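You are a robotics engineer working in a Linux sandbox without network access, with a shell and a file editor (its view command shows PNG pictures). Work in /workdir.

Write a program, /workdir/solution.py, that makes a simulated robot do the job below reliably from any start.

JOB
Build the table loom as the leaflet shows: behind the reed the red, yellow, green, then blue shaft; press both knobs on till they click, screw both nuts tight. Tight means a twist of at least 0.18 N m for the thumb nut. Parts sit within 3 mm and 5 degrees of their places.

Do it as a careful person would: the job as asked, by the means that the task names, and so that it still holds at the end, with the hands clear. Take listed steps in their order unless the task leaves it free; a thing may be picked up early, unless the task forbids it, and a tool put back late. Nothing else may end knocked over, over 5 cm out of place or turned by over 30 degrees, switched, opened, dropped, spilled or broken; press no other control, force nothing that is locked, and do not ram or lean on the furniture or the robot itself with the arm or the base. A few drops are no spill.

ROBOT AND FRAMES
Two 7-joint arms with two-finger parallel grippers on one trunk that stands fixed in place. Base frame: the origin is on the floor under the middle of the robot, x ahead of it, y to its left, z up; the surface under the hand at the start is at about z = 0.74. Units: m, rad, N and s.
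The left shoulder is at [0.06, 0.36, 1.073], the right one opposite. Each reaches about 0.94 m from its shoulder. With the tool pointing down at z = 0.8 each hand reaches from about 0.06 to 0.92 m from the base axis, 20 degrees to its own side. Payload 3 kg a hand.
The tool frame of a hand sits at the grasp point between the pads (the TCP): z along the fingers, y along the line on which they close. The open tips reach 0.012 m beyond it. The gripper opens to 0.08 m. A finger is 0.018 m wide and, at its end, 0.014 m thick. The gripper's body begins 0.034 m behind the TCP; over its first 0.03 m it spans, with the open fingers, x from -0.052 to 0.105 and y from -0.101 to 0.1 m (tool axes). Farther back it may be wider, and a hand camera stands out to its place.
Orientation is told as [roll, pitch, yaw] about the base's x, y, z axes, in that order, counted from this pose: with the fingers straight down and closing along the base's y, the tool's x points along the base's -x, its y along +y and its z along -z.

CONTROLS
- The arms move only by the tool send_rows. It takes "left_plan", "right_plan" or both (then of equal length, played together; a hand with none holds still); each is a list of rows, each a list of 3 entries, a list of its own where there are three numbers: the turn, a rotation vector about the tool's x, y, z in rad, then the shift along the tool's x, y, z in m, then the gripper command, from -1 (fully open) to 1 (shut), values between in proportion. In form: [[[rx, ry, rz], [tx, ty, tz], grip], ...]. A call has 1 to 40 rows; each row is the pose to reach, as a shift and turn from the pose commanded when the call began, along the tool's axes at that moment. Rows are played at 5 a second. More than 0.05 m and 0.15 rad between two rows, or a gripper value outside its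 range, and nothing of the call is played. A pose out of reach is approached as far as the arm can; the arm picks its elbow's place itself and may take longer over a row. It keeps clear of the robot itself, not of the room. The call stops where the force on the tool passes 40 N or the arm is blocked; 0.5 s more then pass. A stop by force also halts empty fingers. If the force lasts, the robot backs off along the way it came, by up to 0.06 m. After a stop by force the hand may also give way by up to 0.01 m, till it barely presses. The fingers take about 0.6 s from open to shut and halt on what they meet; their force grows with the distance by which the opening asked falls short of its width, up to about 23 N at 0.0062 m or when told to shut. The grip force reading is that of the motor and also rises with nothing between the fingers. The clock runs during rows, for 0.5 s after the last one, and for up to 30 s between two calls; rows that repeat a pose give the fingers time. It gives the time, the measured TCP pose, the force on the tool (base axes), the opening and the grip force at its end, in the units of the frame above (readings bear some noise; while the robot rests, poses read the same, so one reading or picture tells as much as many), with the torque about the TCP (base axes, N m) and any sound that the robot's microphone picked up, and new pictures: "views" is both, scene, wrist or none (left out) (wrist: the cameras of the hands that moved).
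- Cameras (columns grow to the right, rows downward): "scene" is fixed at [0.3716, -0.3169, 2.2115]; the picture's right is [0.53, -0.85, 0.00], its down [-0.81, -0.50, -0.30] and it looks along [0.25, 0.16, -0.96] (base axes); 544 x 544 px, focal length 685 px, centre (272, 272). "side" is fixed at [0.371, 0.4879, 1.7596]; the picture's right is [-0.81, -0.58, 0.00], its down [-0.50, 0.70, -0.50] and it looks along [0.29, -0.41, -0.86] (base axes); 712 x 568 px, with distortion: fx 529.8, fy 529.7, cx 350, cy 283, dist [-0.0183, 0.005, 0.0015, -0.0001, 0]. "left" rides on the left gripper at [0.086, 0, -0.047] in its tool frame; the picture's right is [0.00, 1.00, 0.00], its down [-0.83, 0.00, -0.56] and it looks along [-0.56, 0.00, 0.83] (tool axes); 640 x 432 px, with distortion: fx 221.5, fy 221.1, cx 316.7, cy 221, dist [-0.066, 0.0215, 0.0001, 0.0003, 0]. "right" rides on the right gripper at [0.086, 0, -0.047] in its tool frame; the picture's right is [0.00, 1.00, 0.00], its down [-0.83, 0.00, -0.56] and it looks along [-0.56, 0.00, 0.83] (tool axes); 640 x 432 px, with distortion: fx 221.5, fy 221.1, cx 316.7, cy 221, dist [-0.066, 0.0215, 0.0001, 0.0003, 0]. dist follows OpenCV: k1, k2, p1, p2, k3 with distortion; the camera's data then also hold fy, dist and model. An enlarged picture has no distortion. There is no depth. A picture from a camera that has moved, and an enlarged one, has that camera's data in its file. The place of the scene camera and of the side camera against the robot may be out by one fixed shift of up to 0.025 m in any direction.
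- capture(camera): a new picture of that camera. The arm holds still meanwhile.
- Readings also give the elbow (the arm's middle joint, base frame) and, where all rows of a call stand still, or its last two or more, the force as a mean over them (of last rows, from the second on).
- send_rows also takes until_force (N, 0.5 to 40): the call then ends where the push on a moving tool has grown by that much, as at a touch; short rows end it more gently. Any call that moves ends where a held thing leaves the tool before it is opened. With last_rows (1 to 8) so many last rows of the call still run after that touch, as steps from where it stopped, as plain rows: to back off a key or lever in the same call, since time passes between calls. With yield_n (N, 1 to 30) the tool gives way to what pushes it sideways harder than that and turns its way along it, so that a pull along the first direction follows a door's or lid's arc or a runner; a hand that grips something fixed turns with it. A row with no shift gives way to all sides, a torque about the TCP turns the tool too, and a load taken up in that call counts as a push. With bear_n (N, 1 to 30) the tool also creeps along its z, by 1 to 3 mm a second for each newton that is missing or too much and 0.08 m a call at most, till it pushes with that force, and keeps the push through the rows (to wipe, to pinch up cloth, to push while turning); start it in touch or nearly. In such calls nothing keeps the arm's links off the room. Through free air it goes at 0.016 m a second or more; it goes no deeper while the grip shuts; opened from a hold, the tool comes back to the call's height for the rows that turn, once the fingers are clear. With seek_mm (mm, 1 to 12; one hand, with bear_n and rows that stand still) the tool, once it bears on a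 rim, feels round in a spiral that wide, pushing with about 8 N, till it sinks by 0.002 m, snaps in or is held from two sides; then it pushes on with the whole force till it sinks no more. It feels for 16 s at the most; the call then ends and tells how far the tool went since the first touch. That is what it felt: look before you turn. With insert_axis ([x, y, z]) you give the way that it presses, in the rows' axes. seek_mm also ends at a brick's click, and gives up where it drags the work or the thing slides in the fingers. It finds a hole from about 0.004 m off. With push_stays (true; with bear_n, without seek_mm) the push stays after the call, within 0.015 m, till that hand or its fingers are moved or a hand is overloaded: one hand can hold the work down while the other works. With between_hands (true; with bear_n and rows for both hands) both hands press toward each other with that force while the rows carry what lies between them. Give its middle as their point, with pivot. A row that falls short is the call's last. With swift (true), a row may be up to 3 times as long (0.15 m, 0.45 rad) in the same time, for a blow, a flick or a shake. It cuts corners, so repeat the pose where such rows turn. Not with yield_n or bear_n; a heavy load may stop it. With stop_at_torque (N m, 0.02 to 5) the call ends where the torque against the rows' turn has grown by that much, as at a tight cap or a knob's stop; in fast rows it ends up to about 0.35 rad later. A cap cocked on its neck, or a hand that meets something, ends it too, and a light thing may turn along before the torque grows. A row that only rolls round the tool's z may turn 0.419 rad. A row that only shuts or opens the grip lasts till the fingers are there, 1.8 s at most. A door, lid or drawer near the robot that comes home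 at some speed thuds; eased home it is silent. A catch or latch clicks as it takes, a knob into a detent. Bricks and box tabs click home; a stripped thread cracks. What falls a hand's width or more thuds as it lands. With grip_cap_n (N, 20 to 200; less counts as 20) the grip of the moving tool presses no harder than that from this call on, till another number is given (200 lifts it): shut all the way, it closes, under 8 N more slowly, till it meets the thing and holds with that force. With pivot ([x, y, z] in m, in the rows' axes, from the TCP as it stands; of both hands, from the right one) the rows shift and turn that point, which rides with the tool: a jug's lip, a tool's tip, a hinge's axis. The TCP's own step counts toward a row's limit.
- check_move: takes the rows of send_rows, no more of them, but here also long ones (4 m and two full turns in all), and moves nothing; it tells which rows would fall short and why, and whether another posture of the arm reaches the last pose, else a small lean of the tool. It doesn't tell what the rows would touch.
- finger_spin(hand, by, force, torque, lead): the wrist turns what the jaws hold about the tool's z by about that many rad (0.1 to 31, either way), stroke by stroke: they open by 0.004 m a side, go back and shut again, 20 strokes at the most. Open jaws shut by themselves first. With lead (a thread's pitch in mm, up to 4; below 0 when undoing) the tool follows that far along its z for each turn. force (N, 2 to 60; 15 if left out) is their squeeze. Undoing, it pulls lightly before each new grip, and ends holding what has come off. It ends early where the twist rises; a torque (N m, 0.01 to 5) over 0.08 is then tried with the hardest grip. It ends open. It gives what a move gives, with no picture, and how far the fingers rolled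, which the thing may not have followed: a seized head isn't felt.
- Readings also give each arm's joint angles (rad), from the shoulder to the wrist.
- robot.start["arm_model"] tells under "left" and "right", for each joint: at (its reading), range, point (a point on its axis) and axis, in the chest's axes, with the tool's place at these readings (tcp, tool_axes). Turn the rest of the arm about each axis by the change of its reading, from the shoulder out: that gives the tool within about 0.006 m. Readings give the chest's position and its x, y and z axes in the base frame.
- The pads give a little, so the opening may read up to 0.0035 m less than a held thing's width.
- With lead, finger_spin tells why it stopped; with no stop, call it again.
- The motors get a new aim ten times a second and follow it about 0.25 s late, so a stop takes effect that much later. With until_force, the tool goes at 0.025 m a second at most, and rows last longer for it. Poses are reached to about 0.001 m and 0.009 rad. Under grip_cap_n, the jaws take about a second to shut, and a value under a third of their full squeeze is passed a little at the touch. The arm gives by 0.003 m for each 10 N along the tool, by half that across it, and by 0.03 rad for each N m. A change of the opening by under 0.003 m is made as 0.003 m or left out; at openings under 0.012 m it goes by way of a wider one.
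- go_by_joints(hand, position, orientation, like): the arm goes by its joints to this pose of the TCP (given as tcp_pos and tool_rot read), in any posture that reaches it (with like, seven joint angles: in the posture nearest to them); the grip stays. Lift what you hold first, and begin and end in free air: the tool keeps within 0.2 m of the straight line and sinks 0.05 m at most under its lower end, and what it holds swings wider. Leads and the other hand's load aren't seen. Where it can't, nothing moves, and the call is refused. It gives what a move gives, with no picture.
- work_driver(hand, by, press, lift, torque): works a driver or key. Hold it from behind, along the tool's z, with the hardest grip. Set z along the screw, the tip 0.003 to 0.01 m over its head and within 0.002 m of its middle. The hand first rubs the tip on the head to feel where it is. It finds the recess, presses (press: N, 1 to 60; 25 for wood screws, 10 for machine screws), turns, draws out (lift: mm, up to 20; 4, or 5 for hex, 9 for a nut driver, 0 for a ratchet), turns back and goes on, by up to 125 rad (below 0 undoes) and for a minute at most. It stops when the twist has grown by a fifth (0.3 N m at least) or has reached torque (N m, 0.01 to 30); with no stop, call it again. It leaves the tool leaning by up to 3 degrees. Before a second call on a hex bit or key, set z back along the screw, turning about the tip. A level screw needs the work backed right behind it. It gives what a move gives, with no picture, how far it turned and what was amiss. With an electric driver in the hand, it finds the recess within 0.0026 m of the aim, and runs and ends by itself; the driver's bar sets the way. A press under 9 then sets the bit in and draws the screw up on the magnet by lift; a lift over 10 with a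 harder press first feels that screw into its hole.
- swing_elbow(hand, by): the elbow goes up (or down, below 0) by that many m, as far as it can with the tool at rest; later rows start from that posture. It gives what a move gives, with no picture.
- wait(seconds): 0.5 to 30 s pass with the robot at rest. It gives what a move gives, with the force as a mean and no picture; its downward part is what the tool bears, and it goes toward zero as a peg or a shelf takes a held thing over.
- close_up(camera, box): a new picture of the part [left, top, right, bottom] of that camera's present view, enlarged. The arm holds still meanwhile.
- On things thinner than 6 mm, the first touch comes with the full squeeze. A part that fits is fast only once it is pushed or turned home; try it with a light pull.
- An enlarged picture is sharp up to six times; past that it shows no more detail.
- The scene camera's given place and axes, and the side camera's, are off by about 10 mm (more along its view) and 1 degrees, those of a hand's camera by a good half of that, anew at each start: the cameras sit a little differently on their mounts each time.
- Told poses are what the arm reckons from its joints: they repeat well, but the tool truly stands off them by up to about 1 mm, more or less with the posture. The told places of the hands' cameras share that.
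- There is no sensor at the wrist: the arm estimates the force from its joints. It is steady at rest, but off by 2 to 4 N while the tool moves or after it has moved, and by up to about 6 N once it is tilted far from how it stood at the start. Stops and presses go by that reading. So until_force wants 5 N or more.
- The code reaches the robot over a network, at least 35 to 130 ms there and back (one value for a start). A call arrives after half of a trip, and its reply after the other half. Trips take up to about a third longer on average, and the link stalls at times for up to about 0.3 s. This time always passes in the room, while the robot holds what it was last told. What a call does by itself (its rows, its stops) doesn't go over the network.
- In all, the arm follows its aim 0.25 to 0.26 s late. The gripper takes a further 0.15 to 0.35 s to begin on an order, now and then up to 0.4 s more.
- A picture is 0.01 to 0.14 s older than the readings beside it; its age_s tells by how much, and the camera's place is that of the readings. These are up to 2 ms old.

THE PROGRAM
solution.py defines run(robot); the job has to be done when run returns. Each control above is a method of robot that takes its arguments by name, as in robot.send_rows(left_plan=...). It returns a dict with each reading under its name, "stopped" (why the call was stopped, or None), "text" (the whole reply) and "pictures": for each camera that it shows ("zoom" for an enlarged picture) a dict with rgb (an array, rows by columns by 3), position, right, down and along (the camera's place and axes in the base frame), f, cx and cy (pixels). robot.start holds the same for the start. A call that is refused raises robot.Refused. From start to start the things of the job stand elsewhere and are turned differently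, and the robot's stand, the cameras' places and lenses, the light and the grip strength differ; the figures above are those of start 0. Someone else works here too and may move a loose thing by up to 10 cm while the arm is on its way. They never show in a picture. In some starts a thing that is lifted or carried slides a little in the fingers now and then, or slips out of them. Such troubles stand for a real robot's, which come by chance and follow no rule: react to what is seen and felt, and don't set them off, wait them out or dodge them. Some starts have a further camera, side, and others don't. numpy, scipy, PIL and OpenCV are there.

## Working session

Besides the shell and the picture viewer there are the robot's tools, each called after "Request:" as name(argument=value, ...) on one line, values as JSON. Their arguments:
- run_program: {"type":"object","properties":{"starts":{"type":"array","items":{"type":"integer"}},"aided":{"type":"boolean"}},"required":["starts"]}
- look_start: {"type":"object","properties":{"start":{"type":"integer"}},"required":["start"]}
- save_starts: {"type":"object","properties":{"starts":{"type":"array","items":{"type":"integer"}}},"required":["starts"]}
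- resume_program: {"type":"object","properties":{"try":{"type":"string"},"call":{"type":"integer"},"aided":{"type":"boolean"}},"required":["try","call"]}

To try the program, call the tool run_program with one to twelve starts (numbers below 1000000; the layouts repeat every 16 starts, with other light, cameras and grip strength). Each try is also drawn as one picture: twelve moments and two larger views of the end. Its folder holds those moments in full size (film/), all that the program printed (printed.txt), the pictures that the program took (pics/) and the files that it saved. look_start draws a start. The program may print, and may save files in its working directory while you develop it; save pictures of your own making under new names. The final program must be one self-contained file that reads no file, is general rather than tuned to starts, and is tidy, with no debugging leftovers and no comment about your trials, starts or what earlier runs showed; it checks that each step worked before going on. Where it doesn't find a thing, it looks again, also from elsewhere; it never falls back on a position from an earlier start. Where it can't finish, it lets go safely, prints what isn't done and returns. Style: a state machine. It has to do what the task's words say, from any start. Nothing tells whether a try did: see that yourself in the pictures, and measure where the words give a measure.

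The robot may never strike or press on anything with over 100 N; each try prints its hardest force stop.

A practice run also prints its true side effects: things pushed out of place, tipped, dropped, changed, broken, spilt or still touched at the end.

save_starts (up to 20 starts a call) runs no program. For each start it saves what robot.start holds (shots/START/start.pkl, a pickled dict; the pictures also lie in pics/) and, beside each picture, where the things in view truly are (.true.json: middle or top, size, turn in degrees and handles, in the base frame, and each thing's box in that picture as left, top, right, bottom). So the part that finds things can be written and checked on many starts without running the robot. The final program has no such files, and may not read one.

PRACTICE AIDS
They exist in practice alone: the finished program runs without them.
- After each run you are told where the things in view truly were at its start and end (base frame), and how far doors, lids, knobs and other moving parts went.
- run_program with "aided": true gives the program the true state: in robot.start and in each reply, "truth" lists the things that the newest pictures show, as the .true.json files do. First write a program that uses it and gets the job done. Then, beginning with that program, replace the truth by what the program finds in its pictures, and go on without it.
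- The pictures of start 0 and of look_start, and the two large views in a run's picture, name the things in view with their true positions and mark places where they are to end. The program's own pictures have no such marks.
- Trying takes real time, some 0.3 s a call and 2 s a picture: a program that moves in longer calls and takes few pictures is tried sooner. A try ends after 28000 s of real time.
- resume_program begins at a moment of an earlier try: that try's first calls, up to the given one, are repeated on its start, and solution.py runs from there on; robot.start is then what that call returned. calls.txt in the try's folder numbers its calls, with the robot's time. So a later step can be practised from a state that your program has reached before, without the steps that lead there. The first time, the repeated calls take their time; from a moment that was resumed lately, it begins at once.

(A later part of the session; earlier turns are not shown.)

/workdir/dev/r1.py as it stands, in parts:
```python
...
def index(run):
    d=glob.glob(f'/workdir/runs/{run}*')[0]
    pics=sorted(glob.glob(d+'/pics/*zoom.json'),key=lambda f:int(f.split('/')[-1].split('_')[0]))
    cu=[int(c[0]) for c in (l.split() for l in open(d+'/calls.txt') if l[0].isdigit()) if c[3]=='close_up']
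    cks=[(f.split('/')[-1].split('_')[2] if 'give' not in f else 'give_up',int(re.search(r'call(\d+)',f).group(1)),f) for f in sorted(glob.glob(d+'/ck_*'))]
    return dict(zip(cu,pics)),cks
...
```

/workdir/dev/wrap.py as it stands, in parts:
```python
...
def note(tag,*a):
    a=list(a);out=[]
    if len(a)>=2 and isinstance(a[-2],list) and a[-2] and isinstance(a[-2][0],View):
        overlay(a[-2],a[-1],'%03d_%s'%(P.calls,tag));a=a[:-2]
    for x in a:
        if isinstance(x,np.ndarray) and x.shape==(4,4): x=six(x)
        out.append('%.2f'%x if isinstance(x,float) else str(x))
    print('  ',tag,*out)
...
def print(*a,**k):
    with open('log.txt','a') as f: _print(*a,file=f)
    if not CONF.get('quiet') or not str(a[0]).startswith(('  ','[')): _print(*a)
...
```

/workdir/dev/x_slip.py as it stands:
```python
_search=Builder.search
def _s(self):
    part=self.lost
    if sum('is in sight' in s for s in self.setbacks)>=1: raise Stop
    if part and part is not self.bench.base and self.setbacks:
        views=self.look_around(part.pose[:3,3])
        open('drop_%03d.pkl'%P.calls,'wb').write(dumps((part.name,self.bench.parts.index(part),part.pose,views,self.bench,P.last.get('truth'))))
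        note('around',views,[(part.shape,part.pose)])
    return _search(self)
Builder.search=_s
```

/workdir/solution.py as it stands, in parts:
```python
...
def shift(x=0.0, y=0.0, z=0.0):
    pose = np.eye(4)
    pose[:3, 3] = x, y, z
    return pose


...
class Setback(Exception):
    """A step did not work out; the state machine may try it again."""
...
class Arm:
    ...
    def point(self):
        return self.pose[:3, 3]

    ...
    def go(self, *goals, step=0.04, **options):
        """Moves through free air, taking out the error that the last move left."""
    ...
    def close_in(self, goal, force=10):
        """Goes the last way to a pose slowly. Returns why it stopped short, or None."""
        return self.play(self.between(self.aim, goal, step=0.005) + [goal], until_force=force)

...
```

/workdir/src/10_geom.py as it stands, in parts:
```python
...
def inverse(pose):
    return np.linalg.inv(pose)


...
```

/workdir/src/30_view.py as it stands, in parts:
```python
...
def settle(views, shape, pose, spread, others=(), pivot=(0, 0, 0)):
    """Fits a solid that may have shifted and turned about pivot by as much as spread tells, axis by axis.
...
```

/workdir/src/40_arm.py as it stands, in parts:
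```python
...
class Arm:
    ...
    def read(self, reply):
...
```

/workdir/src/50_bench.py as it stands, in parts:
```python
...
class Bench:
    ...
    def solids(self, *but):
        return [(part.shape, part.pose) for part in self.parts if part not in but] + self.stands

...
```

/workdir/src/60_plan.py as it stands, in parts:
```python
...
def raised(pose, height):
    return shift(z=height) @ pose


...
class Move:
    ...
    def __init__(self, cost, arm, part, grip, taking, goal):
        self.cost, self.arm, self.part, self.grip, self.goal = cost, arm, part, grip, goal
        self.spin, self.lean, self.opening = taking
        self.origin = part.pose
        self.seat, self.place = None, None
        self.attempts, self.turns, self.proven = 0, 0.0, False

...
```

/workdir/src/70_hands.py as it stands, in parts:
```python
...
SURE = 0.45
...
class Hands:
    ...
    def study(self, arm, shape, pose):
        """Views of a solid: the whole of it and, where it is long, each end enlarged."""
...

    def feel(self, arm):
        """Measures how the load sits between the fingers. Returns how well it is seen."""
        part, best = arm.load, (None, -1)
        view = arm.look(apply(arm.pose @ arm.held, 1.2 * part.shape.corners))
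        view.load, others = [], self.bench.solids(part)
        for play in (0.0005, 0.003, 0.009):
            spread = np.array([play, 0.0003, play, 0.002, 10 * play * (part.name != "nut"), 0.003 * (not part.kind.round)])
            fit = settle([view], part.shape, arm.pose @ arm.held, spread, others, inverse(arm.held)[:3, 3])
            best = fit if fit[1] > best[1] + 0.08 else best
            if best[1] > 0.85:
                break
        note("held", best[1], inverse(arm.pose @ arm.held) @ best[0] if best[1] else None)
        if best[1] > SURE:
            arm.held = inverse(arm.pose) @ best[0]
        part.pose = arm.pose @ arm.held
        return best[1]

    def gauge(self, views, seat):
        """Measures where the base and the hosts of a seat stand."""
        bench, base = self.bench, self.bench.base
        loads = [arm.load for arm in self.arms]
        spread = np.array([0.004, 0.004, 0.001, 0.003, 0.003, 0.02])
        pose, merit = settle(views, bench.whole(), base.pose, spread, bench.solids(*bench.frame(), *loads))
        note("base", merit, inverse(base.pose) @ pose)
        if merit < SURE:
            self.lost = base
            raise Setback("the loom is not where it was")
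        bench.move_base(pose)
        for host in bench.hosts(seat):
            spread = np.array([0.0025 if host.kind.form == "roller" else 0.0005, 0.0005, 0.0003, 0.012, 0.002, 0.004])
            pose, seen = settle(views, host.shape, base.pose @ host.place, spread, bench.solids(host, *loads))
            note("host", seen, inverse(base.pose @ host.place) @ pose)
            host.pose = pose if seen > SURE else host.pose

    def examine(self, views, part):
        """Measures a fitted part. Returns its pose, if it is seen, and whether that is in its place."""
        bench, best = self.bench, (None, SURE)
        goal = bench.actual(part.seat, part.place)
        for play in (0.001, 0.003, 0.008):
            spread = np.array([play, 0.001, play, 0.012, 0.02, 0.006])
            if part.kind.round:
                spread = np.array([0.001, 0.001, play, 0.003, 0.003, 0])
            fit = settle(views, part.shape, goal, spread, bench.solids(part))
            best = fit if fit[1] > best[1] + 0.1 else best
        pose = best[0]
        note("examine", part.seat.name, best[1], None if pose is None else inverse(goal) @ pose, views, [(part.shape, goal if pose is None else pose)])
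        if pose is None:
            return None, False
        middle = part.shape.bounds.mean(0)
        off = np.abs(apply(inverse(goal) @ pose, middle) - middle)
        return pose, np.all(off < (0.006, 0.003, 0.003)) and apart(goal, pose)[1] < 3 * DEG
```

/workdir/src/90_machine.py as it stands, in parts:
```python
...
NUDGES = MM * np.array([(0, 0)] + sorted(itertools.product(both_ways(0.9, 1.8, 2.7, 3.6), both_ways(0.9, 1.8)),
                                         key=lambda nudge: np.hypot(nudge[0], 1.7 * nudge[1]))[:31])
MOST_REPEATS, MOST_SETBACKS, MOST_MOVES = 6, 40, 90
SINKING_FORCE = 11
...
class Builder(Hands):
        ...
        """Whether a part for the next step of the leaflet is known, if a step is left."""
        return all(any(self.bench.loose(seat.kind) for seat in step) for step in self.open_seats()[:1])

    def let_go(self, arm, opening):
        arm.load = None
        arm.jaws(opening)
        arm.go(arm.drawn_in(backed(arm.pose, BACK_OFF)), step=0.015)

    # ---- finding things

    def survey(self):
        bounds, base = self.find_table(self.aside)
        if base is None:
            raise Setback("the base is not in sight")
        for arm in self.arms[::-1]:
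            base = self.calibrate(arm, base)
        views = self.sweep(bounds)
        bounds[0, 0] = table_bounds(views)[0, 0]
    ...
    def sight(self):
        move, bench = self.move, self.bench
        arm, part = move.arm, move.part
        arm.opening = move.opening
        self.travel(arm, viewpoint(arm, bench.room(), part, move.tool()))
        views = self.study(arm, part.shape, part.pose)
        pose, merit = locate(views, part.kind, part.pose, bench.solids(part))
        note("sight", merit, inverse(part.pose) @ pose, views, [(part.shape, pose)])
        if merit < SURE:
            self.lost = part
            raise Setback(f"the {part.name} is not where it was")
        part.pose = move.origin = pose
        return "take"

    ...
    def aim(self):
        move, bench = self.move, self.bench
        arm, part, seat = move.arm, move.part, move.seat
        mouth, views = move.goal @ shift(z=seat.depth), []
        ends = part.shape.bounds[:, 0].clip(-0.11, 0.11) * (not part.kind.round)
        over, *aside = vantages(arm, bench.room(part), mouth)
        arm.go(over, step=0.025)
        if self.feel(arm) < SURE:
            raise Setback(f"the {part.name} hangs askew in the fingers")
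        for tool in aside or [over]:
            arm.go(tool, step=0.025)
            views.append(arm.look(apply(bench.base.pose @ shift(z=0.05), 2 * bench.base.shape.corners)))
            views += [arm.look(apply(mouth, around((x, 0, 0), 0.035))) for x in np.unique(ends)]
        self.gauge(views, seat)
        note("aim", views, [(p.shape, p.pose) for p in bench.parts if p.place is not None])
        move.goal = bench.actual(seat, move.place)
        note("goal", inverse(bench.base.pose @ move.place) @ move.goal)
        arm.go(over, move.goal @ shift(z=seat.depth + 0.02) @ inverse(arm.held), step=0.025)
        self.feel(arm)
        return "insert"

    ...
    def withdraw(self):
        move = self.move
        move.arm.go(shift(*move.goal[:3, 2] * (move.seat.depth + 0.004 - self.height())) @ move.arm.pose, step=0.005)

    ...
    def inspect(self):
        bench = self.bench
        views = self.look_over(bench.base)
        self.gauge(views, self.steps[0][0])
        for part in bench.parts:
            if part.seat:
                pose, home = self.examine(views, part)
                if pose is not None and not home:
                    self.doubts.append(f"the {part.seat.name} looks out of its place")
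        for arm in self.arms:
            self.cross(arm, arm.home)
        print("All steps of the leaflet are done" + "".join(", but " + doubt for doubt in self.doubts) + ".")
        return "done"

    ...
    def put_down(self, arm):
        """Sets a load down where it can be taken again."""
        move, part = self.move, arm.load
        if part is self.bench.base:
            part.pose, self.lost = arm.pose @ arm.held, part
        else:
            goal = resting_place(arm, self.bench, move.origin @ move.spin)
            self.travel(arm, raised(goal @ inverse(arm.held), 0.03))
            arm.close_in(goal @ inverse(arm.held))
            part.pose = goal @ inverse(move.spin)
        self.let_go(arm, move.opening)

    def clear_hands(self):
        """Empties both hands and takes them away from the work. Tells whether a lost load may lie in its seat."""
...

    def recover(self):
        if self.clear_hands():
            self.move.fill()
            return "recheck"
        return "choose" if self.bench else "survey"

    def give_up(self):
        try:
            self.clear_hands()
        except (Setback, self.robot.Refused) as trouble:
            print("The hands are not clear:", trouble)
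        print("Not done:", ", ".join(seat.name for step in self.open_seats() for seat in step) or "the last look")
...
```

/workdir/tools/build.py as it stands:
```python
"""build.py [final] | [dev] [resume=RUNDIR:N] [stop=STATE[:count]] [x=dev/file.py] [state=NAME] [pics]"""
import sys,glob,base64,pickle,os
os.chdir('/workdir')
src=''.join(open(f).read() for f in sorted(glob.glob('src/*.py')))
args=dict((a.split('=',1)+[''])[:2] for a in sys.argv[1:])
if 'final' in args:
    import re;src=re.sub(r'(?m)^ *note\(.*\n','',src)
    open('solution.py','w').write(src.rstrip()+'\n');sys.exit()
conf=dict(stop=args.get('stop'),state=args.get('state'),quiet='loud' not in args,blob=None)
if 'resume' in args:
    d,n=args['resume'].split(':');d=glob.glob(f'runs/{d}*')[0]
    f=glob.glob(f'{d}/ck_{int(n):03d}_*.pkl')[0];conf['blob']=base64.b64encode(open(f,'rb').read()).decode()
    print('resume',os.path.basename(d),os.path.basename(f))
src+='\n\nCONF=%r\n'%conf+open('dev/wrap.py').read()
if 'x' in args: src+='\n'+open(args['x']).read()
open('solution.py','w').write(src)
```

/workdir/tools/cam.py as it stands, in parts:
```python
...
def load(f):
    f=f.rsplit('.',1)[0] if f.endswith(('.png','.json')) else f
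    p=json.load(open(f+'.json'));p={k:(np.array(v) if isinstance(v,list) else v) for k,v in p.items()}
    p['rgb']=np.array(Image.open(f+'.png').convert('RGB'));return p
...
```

View /workdir/tmp/a.jpg

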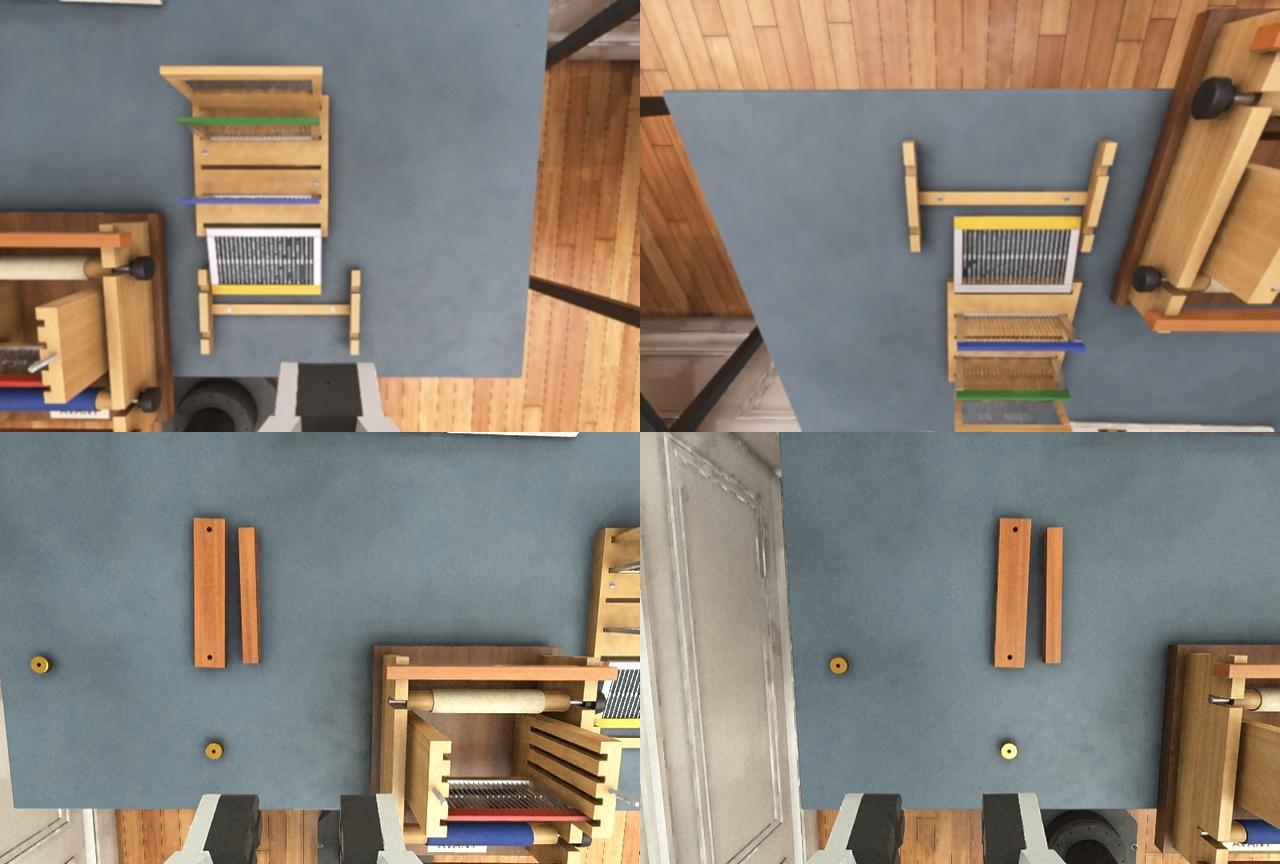

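```bash
cd /workdir && cat dev/x_heddle.py; cat runs/042_start1005/log.txt; cat runs/042_start1005/printed.txt | tail -20; python - <<'E'
import json,glob
f=sorted(glob.glob('/workdir/shots/0/pics/*true.json'))[0]
for t in json.load(open(f)) if isinstance(json.load(open(f)),list) else json.load(open(f)).get('things'): print(t)
E
```

```text
def _choose(self):
    bench=self.bench;arm=self.arms[1]
    def truth_of(name):
        t=P.last.get('truth') or []
        return [(x['name'],x['centre'],x['yaw'],x['tilt']) for x in (t['things'] if isinstance(t,dict) else t) if name.split()[-1] in x['name']]
    front=min((p for p in bench.parts if p.kind.form=='shaft'),key=lambda p:p.pose[0,3])
    best=None
    for sx in (-1,1):
        for yaw in (90,-90):
            for tilt in (45,-45):
                tool=front.pose@tool_at((sx*.07675,0,.062),yaw*DEG,tilt*DEG)
                if tool[0,2]>0.3:
                    c=strain(arm,bench.room(),[tool,backed(tool,.03)],.0125+.010);print('stile',sx,yaw,tilt,c)
                    if not best or c<best[0]: best=c,tool
    if best[0]==np.inf: raise Stop
    tool=best[1]
    arm.opening=.0225
    self.travel(arm,backed(tool,.05));arm.go(backed(tool,.025),step=.01)
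    st=arm.close_in(tool,6);print('heddle',st,six(inverse(tool)@arm.pose),arm.force)
    v=[arm.look(apply(front.pose,front.shape.corners))];print(truth_of('shaft'))
    if not st:
        arm.jaws(SHUT);print('width',arm.width*1e3);v.append(arm.look(apply(front.pose,front.shape.corners)))
        arm.go(raised(arm.pose,.04),step=.008);v.append(arm.look(apply(front.pose,front.shape.corners)));print(truth_of('shaft'))
    note('heddle',v,[(front.shape,front.pose)])
    raise Stop
Builder.choose=_choose
[2] choose c47 t0 
stile -1 90 45 2.6031532079954363
stile -1 -90 -45 inf
stile 1 90 45 1.806215501736398
stile 1 -90 -45 inf
heddle stopped in row 5 (right hand): the force on the tool changed by as much as was asked; the commanded pose now lies on the row's line, as far along as the tool got [ -0.3   0.1 -13.   -2.4   0.6   2.1] [-1.  -2.8 -0.3]
[('red heddle shaft', [0.84, -0.34, 0.797], -90.0, 0), ('yellow heddle shaft', [0.761, -0.34, 0.797], -90.0, 6), ('green heddle shaft', [0.882, -0.34, 0.797], -90.0, 0), ('blue heddle shaft', [0.798, -0.34, 0.797], -90.0, 0)]
   heddle
[2] choose c47 t0 
stile -1 90 45 2.6031532079954363
stile -1 -90 -45 inf
stile 1 90 45 1.806215501736398
stile 1 -90 -45 inf
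heddle stopped in row 5 (right hand): the force on the tool changed by as much as was asked; the commanded pose now lies on the row's line, as far along as the tool got [ -0.3   0.1 -13.   -2.4   0.6   2.1] [-1.  -2.8 -0.3]
[('red heddle shaft', [0.84, -0.34, 0.797], -90.0, 0), ('yellow heddle shaft', [0.761, -0.34, 0.797], -90.0, 6), ('green heddle shaft', [0.882, -0.34, 0.797], -90.0, 0), ('blue heddle shaft', [0.798, -0.34, 0.797], -90.0, 0)]
   heddle
{'name': 'loom base', 'centre': [0.759, -0.05, 0.753], 'size': [0.27, 0.324, 0.026], 'yaw': 84.0, 'tilt': 0, 'foot_top_z': [0.74, 0.766], 'box': [-20, 98, 227, 299]}
{'name': 'loom side', 'centre': [0.719, 0.418, 0.79], 'size': [0.016, 0.3, 0.1], 'yaw': -86.0, 'tilt': 0, 'foot_top_z': [0.74, 0.84], 'box': [406, 80, 532, 306]}
{'name': 'breast beam', 'centre': [0.791, 0.142, 0.753], 'size': [0.268, 0.016, 0.026], 'yaw': -4.0, 'tilt': 0, 'foot_top_z': [0.74, 0.766], 'box': [229, 156, 261, 297]}
{'name': 'castle post', 'centre': [0.912, -0.471, 0.837], 'size': [0.022, 0.106, 0.194], 'yaw': -110.0, 'tilt': 0, 'foot_top_z': [0.74, 0.934]}
{'name': 'loom side', 'centre': [0.891, 0.359, 0.79], 'size': [0.016, 0.3, 0.1], 'yaw': -92.0, 'tilt': 0, 'foot_top_z': [0.74, 0.84], 'box': [356, 210, 417, 365]}
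{'name': 'breast beam', 'centre': [0.789, 0.204, 0.753], 'size': [0.268, 0.016, 0.026], 'yaw': -2.0, 'tilt': 0, 'foot_top_z': [0.74, 0.766], 'box': [274, 155, 294, 297]}
{'name': 'castle post', 'centre': [0.696, -0.546, 0.837], 'size': [0.022, 0.106, 0.194], 'yaw': -75.0, 'tilt': 0, 'foot_top_z': [0.74, 0.934]}
{'name': 'cloth roller', 'centre': [0.588, -0.373, 0.761], 'size': [0.031, 0.031, 0.264], 'yaw': 0.0, 'tilt': 90, 'foot_top_z': [0.743, 0.779]}
{'name': 'warp roller', 'centre': [0.662, -0.373, 0.761], 'size': [0.031, 0.031, 0.264], 'yaw': 180.0, 'tilt': 90, 'foot_top_z': [0.743, 0.779]}
{'name': 'red heddle shaft', 'centre': [0.84, -0.34, 0.797], 'size': [0.166, 0.006, 0.105], 'yaw': -90.0, 'tilt': 0, 'foot_top_z': [0.745, 0.85], 'box': [-16, 259, 38, 294]}
{'name': 'yellow heddle shaft', 'centre': [0.756, -0.34, 0.797], 'size': [0.166, 0.006, 0.105], 'yaw': -90.0, 'tilt': 0, 'foot_top_z': [0.745, 0.85], 'box': [-15, 222, -6, 228]}
{'name': 'green heddle shaft', 'centre': [0.882, -0.34, 0.797], 'size': [0.166, 0.006, 0.105], 'yaw': -90.0, 'tilt': 0, 'foot_top_z': [0.745, 0.85], 'box': [-18, 275, 54, 326]}
{'name': 'blue heddle shaft', 'centre': [0.798, -0.34, 0.797], 'size': [0.166, 0.006, 0.105], 'yaw': -90.0, 'tilt': 0, 'foot_top_z': [0.745, 0.85], 'box': [-15, 242, 18, 261]}
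{'name': 'loom reed', 'centre': [0.924, -0.34, 0.812], 'size': [0.17, 0.008, 0.135], 'yaw': -90.0, 'tilt': 0, 'foot_top_z': [0.745, 0.88], 'box': [-21, 289, 69, 362]}
{'name': 'reed cap', 'centre': [0.83, 0.264, 0.752], 'size': [0.19, 0.022, 0.024], 'yaw': -8.0, 'tilt': 0, 'foot_top_z': [0.74, 0.764], 'box': [309, 206, 341, 297]}
{'name': 'castle top', 'centre': [0.723, 0.532, 0.748], 'size': [0.212, 0.044, 0.016], 'yaw': -155.0, 'tilt': 0, 'foot_top_z': [0.74, 0.756], 'box': [480, 128, 527, 258]}
```

```bash
cd /workdir && python - <<'E'
import re
def sub(f,a,b,n=1):
    s=open(f).read();assert s.count(a)>=1,(f,a);open(f,'w').write(s.replace(a,b,n))
s=open('src/70_hands.py').read()
i,j=s.index('    def feel(self'),s.index('    def gauge(')
s=s[:i]+'''    def feel(self, arm, hanging=False):
        """Measures how the load sits between the fingers. Returns how well it is seen.

        A thin plate that hangs free may also lean towards one finger.
        """
        part, pose, best = arm.load, arm.pose @ arm.held, (None, -1)
        views, others, pivot = self.study(arm, part.shape, pose), self.bench.solids(part), inverse(arm.held)[:3, 3]
        for view in views:
            view.load = []
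        if hanging and part.grasp.width < 0.01:
            pose = settle(views, part.shape, pose, np.array([0.001, 0.0003, 0.001, 0.06, 0.01, 0.003]), others, pivot)[0]
        for play in (0.0005, 0.003, 0.009):
            spread = np.array([play, 0.0003, play, 0.002, 10 * play * (part.name != "nut"), 0.003 * (not part.kind.round)])
            fit = settle(views, part.shape, pose, spread, others, pivot)
            best = fit if fit[1] > best[1] + 0.03 else best
            if best[1] > 0.9:
                break
        note("held", best[1], inverse(arm.pose @ arm.held) @ best[0] if best[1] else None)
        if best[1] > SURE:
            arm.held = inverse(arm.pose) @ best[0]
        part.pose = arm.pose @ arm.held
        return best[1]

'''+s[j:]
open('src/70_hands.py','w').write(s)
sub('src/70_hands.py','''            best = fit if fit[1] > best[1] + 0.1 else best
''','''            best = fit if fit[1] > best[1] + 0.1 else best
            if best[1] > 0.7:
                break
''')
sub('src/90_machine.py','''        if self.feel(arm) < SURE:''','''        if self.feel(arm, hanging=True) < SURE:''')
sub('src/90_machine.py','''step=0.025)
        self.feel(arm)
        return "insert"''','''step=0.025)
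        self.feel(arm, hanging=True)
        return "insert"''')
E
grep -n "examine" -A1 runs/043_start1007/log.txt | tail -60; grep -n "held" runs/043_start1007/log.txt | awk '{print $3}' | sort -n | tr '\n' ' '
```

```text
--
110:   examine cloth roller 0.86 [ 0.5 -0.  -0.5 -0.  -1.8  0.4]
111-[43] choose c219 t373 
--
134:   examine warp roller 0.94 [-0.7 -0.   0.1  0.  -3.4 -2.4]
135-[51] choose c250 t407 
--
224:   examine back beam 0.98 [ 0.1  0.4  0.  -1.   0.8 -2.1]
225-[80] choose c365 t591 
--
248:   examine front beam 0.92 [ 0.1  0.2 -0.2 -0.8  2.  -1. ]
249-[88] choose c400 t628 
--
270:   examine left post 0.81 [-0.2 -0.5 -1.  -1.9 -0.5  0.8]
271-[96] choose c433 t674 
--
292:   examine right post 0.84 [-0.1 -0.5 -0.9  2.2  2.  -2.8]
293-[104] choose c465 t714 
--
334:   examine red shaft 0.90 [0.1 0.1 0.3 5.2 8.1 0. ]
335-[115] choose c523 t781 
--
358:   examine yellow shaft 1.00 [-4.9  0.9 -1.7  3.4  4.2  1.3]
359-[123] choose c554 t817 
--
382:   examine green shaft 0.95 [ 0.1  0.4  0.6  1.8 -0.3 -0.2]
383-[131] choose c586 t855 
--
406:   examine blue shaft 0.94 [ 0.1 -0.6  0.6 -3.5  2.3  1.2]
407-[139] choose c620 t892 
--
430:   examine castle top 0.93 [ 0.5  0.3 -1.8  2.4 -2.6  4.8]
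431-[147] choose c656 t935 
--
557:   examine reed 0.90 [-0.3  0.4  0.2 10.  -1.5  1.4]
558-[188] choose c824 t1509 
--
599:   examine reed cap 0.99 [ 0.5  0.2  0.8 -0.1  1.9  1.9]
600-[200] choose c886 t1570 
--
603:   examine left side 0.93 [ 0.1  0.3 -0.3 -1.7 -0.3 -0.8]
604:   examine right side 0.89 [ 0.2 -0.3 -0.6  0.8 -1.7  0.4]
605:   examine left post 0.94 [ 0.7 -0.3 -1.1 -0.8 -2.1 -2. ]
606:   examine right post 0.90 [ 0.3  0.1 -0.8  0.2 -0.  -0.6]
607:   examine reed 0.82 [ 0.2 -0.3  7.4 -3.1  0.9  0.7]
608:   examine red shaft 0.78 [ 1.2  0.3 -0.3 -8.3  8.   1.3]
609:   examine yellow shaft 0.70 [ 1.1  0.4 -0.9 -7.1  6.2  2.8]
610:   examine green shaft 0.90 [ 1.   0.1 -0.5 -0.1  4.6  2.6]
611:   examine blue shaft 0.73 [-0.2 -0.4 -0.7  0.5  3.7  2.4]
612:   examine cloth roller 0.89 [ 1.4 -0.3 -0.6 -0.  -2.2 -1.1]
613:   examine warp roller 0.95 [ 1.4 -0.2 -0.2  0.   1.   1.1]
614:   examine front beam 0.86 [ 0.4 -0.4  0.2  2.4  0.  -1.1]
615:   examine back beam 0.97 [-0.2  0.2 -0.1  3.8 -1.6 -2.4]
616:   examine castle top 0.94 [ 0.8  0.  -0.5  1.8 -0.6 11.6]
617:   examine reed cap 0.94 [-0.1  0.1  0.5 -2.8 -3.   1.6]
618:   examine cloth knob 0.96 [ 0.   0.5  3.4 -0.  -0.1 -0. ]
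619:   examine warp knob 0.93 [ 0.3  0.   3.1 -0.   0.   0. ]
620:   examine left nut 0.78 [ 0.5 -0.  -1.7 -0.   0.2 -0. ]
621:   examine right nut 0.74 [-0.2  0.2 -1.2  0.1 -0.1 -0. ]
622-All steps of the leaflet are done, but the reed looks out of its place, but the cloth knob looks out of its place, but the warp knob looks out of its place.
0.50 0.53 0.55 0.56 0.60 0.61 0.62 0.75 0.79 0.83 0.85 0.85 0.85 0.86 0.86 0.88 0.88 0.89 0.89 0.89 0.89 0.89 0.89 0.90 0.90 0.90 0.90 0.90 0.90 0.91 0.91 0.91 0.91 0.92 0.92 0.92 0.92 0.92 0.92 0.93 0.93 0.93 0.93 0.93 0.93 0.93 0.94 0.94 0.94 0.94 0.94 0.94 0.94 0.94 0.95 0.95 0.95 0.95 0.95 0.95 0.96 0.96 0.96 0.96 0.96 0.96 0.96 0.96 0.97 0.97 0.97 0.97 0.97 0.97 0.97 0.97 0.98 0.98 0.98 0.98 0.98 0.98 0.98 0.98 0.98 0.98 0.98 0.99 0.99 0.99 0.99 0.99 0.99 0.99 
```

```bash
cd /workdir && python - <<'E'
def sub(f,a,b,n=1):
    s=open(f).read();assert s.count(a)>=1,(f,a);open(f,'w').write(s.replace(a,b,n))
sub('src/70_hands.py','''            if best[1] > 0.9:
                break
''','')
sub('src/60_plan.py','self.attempts, self.turns, self.proven = 0, 0.0, False','self.attempts, self.retries, self.turns, self.proven = 0, 0, 0.0, False')
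M='src/90_machine.py'
sub(M,'''                if pose is not None and not home:
                    self.doubts.append(f"the {part.seat.name} looks out of its place")
''','''                if home:
                    part.pose = pose
                elif pose is not None:
                    self.doubts.append(f"the {part.seat.name} looks out of its place")
''')
sub(M,'''        arm, part = move.arm, move.part
        self.feel(arm)
        arm.close_in(move.goal @ inverse(arm.held))
        part.pose = move.goal
        note("park", inverse(move.goal) @ arm.pose @ arm.held, arm.force)
        self.let_go(arm, move.opening)
        return "choose"
''','''        self.set_down(move.arm, move.goal)
        self.let_go(move.arm, move.opening)
        return "choose"
''')
sub(M,'''    # ---- finding things
''','''    def set_down(self, arm, goal):
        """Lowers the load onto the table or into a stand; where it catches on the way, it tries spots nearby."""
        self.feel(arm, hanging=True)
        for nudge in NUDGES[:15]:
            tool = goal @ shift(*nudge) @ inverse(arm.held)
            arm.go(raised(tool, 0.018), step=0.01)
            arm.close_in(tool)
            note("down", inverse(goal) @ arm.pose @ arm.held, arm.force)
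            if arm.point[2] - tool[2, 3] < 0.006:
                break
        arm.load.pose = goal

    # ---- finding things
''')
sub(M,'''            arm.close_in(goal @ inverse(arm.held))
            part.pose = goal @ inverse(move.spin)
''','''            self.set_down(arm, goal)
            part.pose = goal @ inverse(move.spin)
''')
sub(M,'''    def recover(self):
        if self.clear_hands():
''','''    def recover(self):
        move = self.move
        if move and move.seat and move.arm.load and not move.arm.bereft:
            off = (inverse(move.goal) @ move.arm.pose @ move.arm.held)[:3, 3]
            if np.hypot(*off[:2]) < 0.01 and off[2] < move.seat.depth:
                self.withdraw()
            if move.retries < MOST_RETRIES and not self.lost:
                move.retries, move.attempts = move.retries + 1, 0
                return "carry"
        if self.clear_hands():
''')
sub(M,'MOST_REPEATS, MOST_SETBACKS, MOST_MOVES = 6, 40, 90','MOST_RETRIES, MOST_REPEATS, MOST_SETBACKS, MOST_MOVES = 2, 6, 40, 90')
sub(M,'''        if merit < SURE:
            self.lost = part
            raise Setback(f"the {part.name} is not where it was")
''','''        missing = f"the {part.name} is not where it was"
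        if merit < SURE / (1 + (self.setbacks[-1:] == [missing])):
            self.lost = part
            raise Setback(missing)
''')
E
python tools/lint.py; python tools/build.py final && python -c "import solution" && wc solution.py
```

```text
undefined {}
attrs unknown {'close_up': 946, 'send_rows': 1485, 'finger_spin': 925, 'go_by_joints': 932, 'Refused': 2078}
unused ['_', 'look_around']
long [984] lines 2085
 2085 12021 97622 solution.py
```

```bash
cd /workdir && python tools/build.py x=dev/x_slip.py
```

```text
(no output)
```

Request:
run_program(starts=[1008,1009,1010,1011])

```text
start 1008: the program ran to its end; ended at 3015 s after 4433 calls; force stops 0; side effects: none; picture: runs/044_start1008/film.png
truly, at the start (base frame, m): loom base middle [0.759, -0.05, 0.753], turned 84.0 degrees; loom side middle [0.719, 0.418, 0.79], turned -86.0 degrees; breast beam middle [0.791, 0.142, 0.753], turned -4.0 degrees; castle post middle [0.912, -0.471, 0.837], turned -110.0 degrees; loom side middle [0.891, 0.359, 0.79], turned -92.0 degrees; breast beam middle [0.789, 0.204, 0.753], turned -2.0 degrees; castle post middle [0.696, -0.546, 0.837], turned -75.0 degrees; cloth roller middle [0.588, -0.373, 0.761], turned 0.0 degrees; warp roller middle [0.662, -0.373, 0.761], turned 180.0 degrees; red heddle shaft middle [0.84, -0.34, 0.797], turned -90.0 degrees; yellow heddle shaft middle [0.756, -0.34, 0.797], turned -90.0 degrees; green heddle shaft middle [0.882, -0.34, 0.797], turned -90.0 degrees; blue heddle shaft middle [0.798, -0.34, 0.797], turned -90.0 degrees; loom reed middle [0.924, -0.34, 0.812], turned -90.0 degrees; reed cap middle [0.83, 0.264, 0.752], turned -8.0 degrees; castle top middle [0.723, 0.532, 0.748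], turned -155.0 degrees
truly, at the end (base frame, m): loom base middle [0.619, -0.055, 0.752], turned 94.0 degrees; loom side middle [0.625, -0.168, 0.799], turned -86.0 degrees; breast beam middle [0.791, 0.142, 0.753], turned -4.0 degrees; castle post middle [0.912, -0.471, 0.837], turned -110.0 degrees; loom side middle [0.611, 0.058, 0.799], turned -86.0 degrees; breast beam middle [0.778, 0.206, 0.753], turned -2.0 degrees; castle post middle [0.696, -0.546, 0.837], turned -75.0 degrees; cloth roller middle [0.709, -0.039, 0.819], turned -176.0 degrees; warp roller middle [0.526, -0.051, 0.817], turned 4.0 degrees; red heddle shaft middle [0.84, -0.34, 0.797], turned -90.0 degrees; yellow heddle shaft middle [0.756, -0.34, 0.797], turned -90.0 degrees; green heddle shaft middle [0.882, -0.34, 0.797], turned -90.0 degrees; blue heddle shaft middle [0.798, -0.34, 0.797], turned -90.0 degrees; loom reed middle [0.924, -0.34, 0.812], turned -90.0 degrees; reed cap middle [0.83, 0.264, 0.752], turned -8.0 degrees; castle top middle [0.723, 0.532, 0.748], turned -155.0 degrees
Setback: the front beam does not go in
Setback: the loom is not where it was
Setback: the front beam does not go in
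Setback: the front beam does not go in
Setback: the front beam does not go in
Setback: the front beam does not go in
Setback: the front beam does not go in
Setback: the loom is not where it was
Setback: the front beam does not go in
Not done: front beam, back beam, left post, right post, red shaft, yellow shaft, green shaft, blue shaft, castle top, left nut, right nut, reed, reed cap

start 1009: the program ran to its end; ended at 2478 s after 2467 calls; force stops 0; side effects: none; picture: runs/044_start1009/film.png
truly, at the start (base frame, m): loom base middle [0.784, -0.063, 0.753], turned -92.0 degrees; loom side middle [0.788, 0.372, 0.79], turned -92.0 degrees; breast beam middle [0.839, 0.122, 0.753], turned -175.0 degrees; castle post middle [0.906, -0.457, 0.837], turned -95.0 degrees; loom side middle [0.737, 0.483, 0.79], turned -85.0 degrees; breast beam middle [0.759, 0.174, 0.753], turned 4.0 degrees; castle post middle [0.867, -0.557, 0.837], turned -68.0 degrees; cloth roller middle [0.588, -0.373, 0.761], turned 0.0 degrees; warp roller middle [0.662, -0.373, 0.761], turned 180.0 degrees; red heddle shaft middle [0.84, -0.34, 0.797], turned -90.0 degrees; yellow heddle shaft middle [0.756, -0.34, 0.797], turned -90.0 degrees; green heddle shaft middle [0.882, -0.34, 0.797], turned -90.0 degrees; blue heddle shaft middle [0.798, -0.34, 0.797], turned -90.0 degrees; loom reed middle [0.924, -0.34, 0.812], turned -90.0 degrees; reed cap middle [0.813, 0.244, 0.752], turned -2.0 degrees; castle top middle [0.83, 0.307, 0.748], turned -4.0 degrees
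truly, at the end (base frame, m): loom base middle [0.623, -0.058, 0.752], turned -87.0 degrees; loom side middle [0.616, 0.055, 0.799], turned -87.0 degrees; breast beam middle [0.753, -0.052, 0.847], turned 93.0 degrees; castle post middle [0.64, -0.143, 0.846], turned -87.0 degrees; loom side middle [0.628, -0.17, 0.799], turned 93.0 degrees; breast beam middle [0.49, -0.063, 0.845], turned -87.0 degrees; castle post middle [0.631, 0.03, 0.846], turned 93.0 degrees; cloth roller middle [0.53, -0.071, 0.817], turned 3.0 degrees; warp roller middle [0.714, -0.062, 0.819], turned -177.0 degrees; red heddle shaft middle [0.599, -0.058, 0.851], turned -87.0 degrees; yellow heddle shaft middle [0.623, -0.057, 0.851], turned -87.0 degrees; green heddle shaft middle [0.647, -0.056, 0.852], turned -87.0 degrees; blue heddle shaft middle [0.671, -0.055, 0.852], turned -87.0 degrees; loom reed middle [0.564, -0.06, 0.816], turned -87.0 degrees; reed cap middle [0.564, -0.061, 0.885], turned -87.0 degrees; castle top middle [0.635, -0.057, 0.922], turned -86.0 degrees
Setback: the side has slipped out of the fingers
Setback: the back beam does not go in
Setback: the back beam does not go in
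Setback: the back beam does not go in
Setback: the beam is not where it was
Setback: the nut is not where it was
All steps of the leaflet are done.

start 1010: the program ran to its end; ended at 2795 s after 2610 calls; force stops 0; side effects: none; picture: runs/044_start1010/film.png
truly, at the start (base frame, m): loom base middle [0.785, -0.146, 0.753], turned -89.0 degrees; loom side middle [0.895, 0.306, 0.79], turned -90.0 degrees; breast beam middle [0.796, 0.034, 0.753], turned 6.0 degrees; castle post middle [0.869, -0.566, 0.837], turned -78.0 degrees; loom side middle [0.836, 0.362, 0.79], turned -94.0 degrees; breast beam middle [0.778, 0.105, 0.753], turned 1.0 degrees; castle post middle [0.726, -0.643, 0.837], turned -80.0 degrees; cloth roller middle [0.588, -0.473, 0.761], turned 0.0 degrees; warp roller middle [0.662, -0.473, 0.761], turned 180.0 degrees; red heddle shaft middle [0.84, -0.44, 0.797], turned -90.0 degrees; yellow heddle shaft middle [0.756, -0.44, 0.797], turned -90.0 degrees; green heddle shaft middle [0.882, -0.44, 0.797], turned -90.0 degrees; blue heddle shaft middle [0.798, -0.44, 0.797], turned -90.0 degrees; loom reed middle [0.924, -0.44, 0.812], turned -90.0 degrees; reed cap middle [0.8, 0.15, 0.752], turned 1.0 degrees; castle top middle [0.796, 0.207, 0.748], turned 3.0 degrees
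truly, at the end (base frame, m): loom base middle [0.614, -0.15, 0.752], turned -90.0 degrees; loom side middle [0.614, -0.037, 0.799], turned -90.0 degrees; breast beam middle [0.481, -0.123, 0.851], turned -90.0 degrees; castle post middle [0.627, -0.237, 0.846], turned -90.0 degrees; loom side middle [0.613, -0.263, 0.799], turned -90.0 degrees; breast beam middle [0.745, -0.15, 0.847], turned 90.0 degrees; castle post middle [0.628, -0.063, 0.846], turned 90.0 degrees; cloth roller middle [0.521, -0.159, 0.817], turned 0.0 degrees; warp roller middle [0.705, -0.16, 0.819], turned 180.0 degrees; red heddle shaft middle [0.591, -0.151, 0.851], turned -90.0 degrees; yellow heddle shaft middle [0.615, -0.151, 0.851], turned -90.0 degrees; green heddle shaft middle [0.639, -0.15, 0.852], turned -90.0 degrees; blue heddle shaft middle [0.663, -0.151, 0.852], turned -90.0 degrees; loom reed middle [0.556, -0.15, 0.816], turned -90.0 degrees; reed cap middle [0.555, -0.149, 0.885], turned -90.0 degrees; castle top middle [0.627, -0.149, 0.922], turned -90.0 degrees
Setback: the front beam does not go in
Setback: the yellow shaft hangs askew in the fingers
Setback: the yellow shaft does not go in
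All steps of the leaflet are done, but the reed looks out of its place.

start 1011: the program ran to its end; ended at 504 s after 244 calls; force stops 0; side effects: none; picture: runs/044_start1011/film.png
truly, at the start (base frame, m): loom base middle [0.824, -0.114, 0.753], turned -82.0 degrees; loom side middle [0.727, 0.331, 0.79], turned -94.0 degrees; breast beam middle [0.753, 0.081, 0.753], turned -3.0 degrees; castle post middle [0.776, -0.531, 0.837], turned -60.0 degrees; loom side middle [0.784, 0.452, 0.79], turned -107.0 degrees; breast beam middle [0.777, 0.139, 0.753], turned -1.0 degrees; castle post middle [0.934, -0.543, 0.837], turned -116.0 degrees; cloth roller middle [0.588, -0.423, 0.761], turned 0.0 degrees; warp roller middle [0.662, -0.423, 0.761], turned 180.0 degrees; red heddle shaft middle [0.84, -0.39, 0.797], turned -90.0 degrees; yellow heddle shaft middle [0.756, -0.39, 0.797], turned -90.0 degrees; green heddle shaft middle [0.882, -0.39, 0.797], turned -90.0 degrees; blue heddle shaft middle [0.798, -0.39, 0.797], turned -90.0 degrees; loom reed middle [0.924, -0.39, 0.812], turned -90.0 degrees; reed cap middle [0.801, 0.185, 0.752], turned 3.0 degrees; castle top middle [0.801, 0.255, 0.748], turned -3.0 degrees
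truly, at the end (base frame, m): loom base middle [0.824, -0.114, 0.753], turned -82.0 degrees; loom side middle [0.727, 0.331, 0.79], turned -94.0 degrees; breast beam middle [0.753, 0.081, 0.753], turned -3.0 degrees; castle post middle [0.776, -0.531, 0.837], turned -60.0 degrees; loom side middle [0.784, 0.452, 0.79], turned -107.0 degrees; breast beam middle [0.777, 0.139, 0.753], turned -1.0 degrees; castle post middle [0.934, -0.543, 0.837], turned -116.0 degrees; cloth roller middle [0.588, -0.423, 0.761], turned 0.0 degrees; warp roller middle [0.662, -0.423, 0.761], turned 180.0 degrees; red heddle shaft middle [0.84, -0.39, 0.797], turned -90.0 degrees; yellow heddle shaft middle [0.756, -0.39, 0.797], turned -90.0 degrees; green heddle shaft middle [0.882, -0.39, 0.797], turned -90.0 degrees; blue heddle shaft middle [0.798, -0.39, 0.797], turned -90.0 degrees; loom reed middle [0.924, -0.39, 0.812], turned -90.0 degrees; reed cap middle [0.801, 0.185, 0.752], turned 3.0 degrees; castle top middle [0.801, 0.255, 0.748], turned -3.0 degrees
Setback: row 1 steps farther than a row can; nothing moved
Setback: the left hand did not get to its place: out of reach
Setback: the left hand did not get to its place: out of reach
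Setback: the left hand did not get to its place: out of reach
Setback: row 1 steps farther than a row can; nothing moved
Setback: the left hand did not get to its place: out of reach
Setback: the left hand did not get to its place: out of reach
Setback: the left hand did not get to its place: out of reach
Setback: the left hand did not get to its place: out of reach
Not done: left side, right side, cloth roller, warp roller, cloth knob, warp knob, front beam, back beam, left post, right post, red shaft, yellow shaft, green shaft, blue shaft, castle top, left nut, right nut, reed, reed cap
```

```bash
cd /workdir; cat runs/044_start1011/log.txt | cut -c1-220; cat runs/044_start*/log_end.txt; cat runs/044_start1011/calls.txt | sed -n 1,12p
```

```text
[1] survey c0 t0 
   calibrate [np.float64(0.66), np.float64(0.85)] [-1.1 -3.4  4.3  4.4 11.8 -4.3] [  823.5  -113.4   738.9    -1.      1.4 -1421.7]
Setback: row 1 steps farther than a row can; nothing moved
[2] recover c26 t50 
[3] survey c28 t56 
   calibrate [np.float64(0.66), np.float64(0.84)] [-0.7 -3.2  4.2  4.7 10.8 -1.7] [  823.7  -113.7   739.4    -0.3     1.2 -1424.8]
Setback: the left hand did not get to its place: out of reach
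[4] recover c52 t106 
[5] survey c53 t110 
   calibrate [np.float64(0.66), np.float64(0.86)] [-0.8 -3.2  4.1  5.  10.4 -0.5] [  823.7  -113.8   739.4    -0.1     1.2 -1426.1]
Setback: the left hand did not get to its place: out of reach
[6] recover c79 t161 
[7] survey c81 t166 
   calibrate [np.float64(0.67), np.float64(0.85)] [-1.  -3.5  4.5  4.5 11.2 -2.7] [  823.9  -113.6   739.1    -0.6     1.1 -1423.7]
Setback: the left hand did not get to its place: out of reach
[8] recover c106 t215 
[9] survey c107 t220 
   calibrate [np.float64(0.67), np.float64(0.85)] [-0.9 -3.9  4.6  3.6 11.3 -3.4] [  823.8  -113.6   738.9    -0.3     1.3 -1423. ]
Setback: row 1 steps farther than a row can; nothing moved
[10] recover c133 t271 
[11] survey c134 t276 
   calibrate [np.float64(0.66), np.float64(0.85)] [-1.  -3.5  4.5  4.8 11.2 -2. ] [  823.4  -113.6   738.4    -0.9     1.6 -1424.2]
Setback: the left hand did not get to its place: out of reach
[12] recover c161 t332 
[13] survey c163 t337 
   calibrate [np.float64(0.66), np.float64(0.84)] [-1.  -3.5  4.7  4.6 11.4 -1.6] [  823.7  -113.7   738.8    -0.9     1.1 -1424.5]
Setback: the left hand did not get to its place: out of reach
[14] recover c187 t387 
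[15] survey c188 t391 
   calibrate [np.float64(0.66), np.float64(0.85)] [-0.9 -3.4  3.9  4.2 11.  -2.3] [  823.8  -113.6   739.5    -0.3     1.5 -1424.3]
Setback: the left hand did not get to its place: out of reach
[16] recover c214 t441 
[17] survey c216 t447 
   calibrate [np.float64(0.64), np.float64(0.85)] [-1.3 -3.5  5.   5.3 12.3 -3.1] [  823.9  -113.5   738.5    -0.5     1.5 -1422.9]
Setback: the left hand did not get to its place: out of reach
[18] give_up c242 t498 
Not done: left side, right side, cloth roller, warp roller, cloth knob, warp knob, front beam, back beam, left post, right post, red shaft, yellow shaft, green shaft, blue shaft, castle top, left nut, right nut, reed, re
real 6774 cpu 256real 4859 cpu 231real 5713 cpu 228real 530 cpu 901 1.6 s send_rows
2 1.8 s close_up
3 2.0 s close_up
4 5.2 s send_rows
5 5.4 s close_up
6 5.5 s close_up
7 10.1 s send_rows
8 12.8 s send_rows
9 12.9 s close_up
10 15.6 s send_rows
11 15.7 s close_up
12 19.2 s send_rows
```

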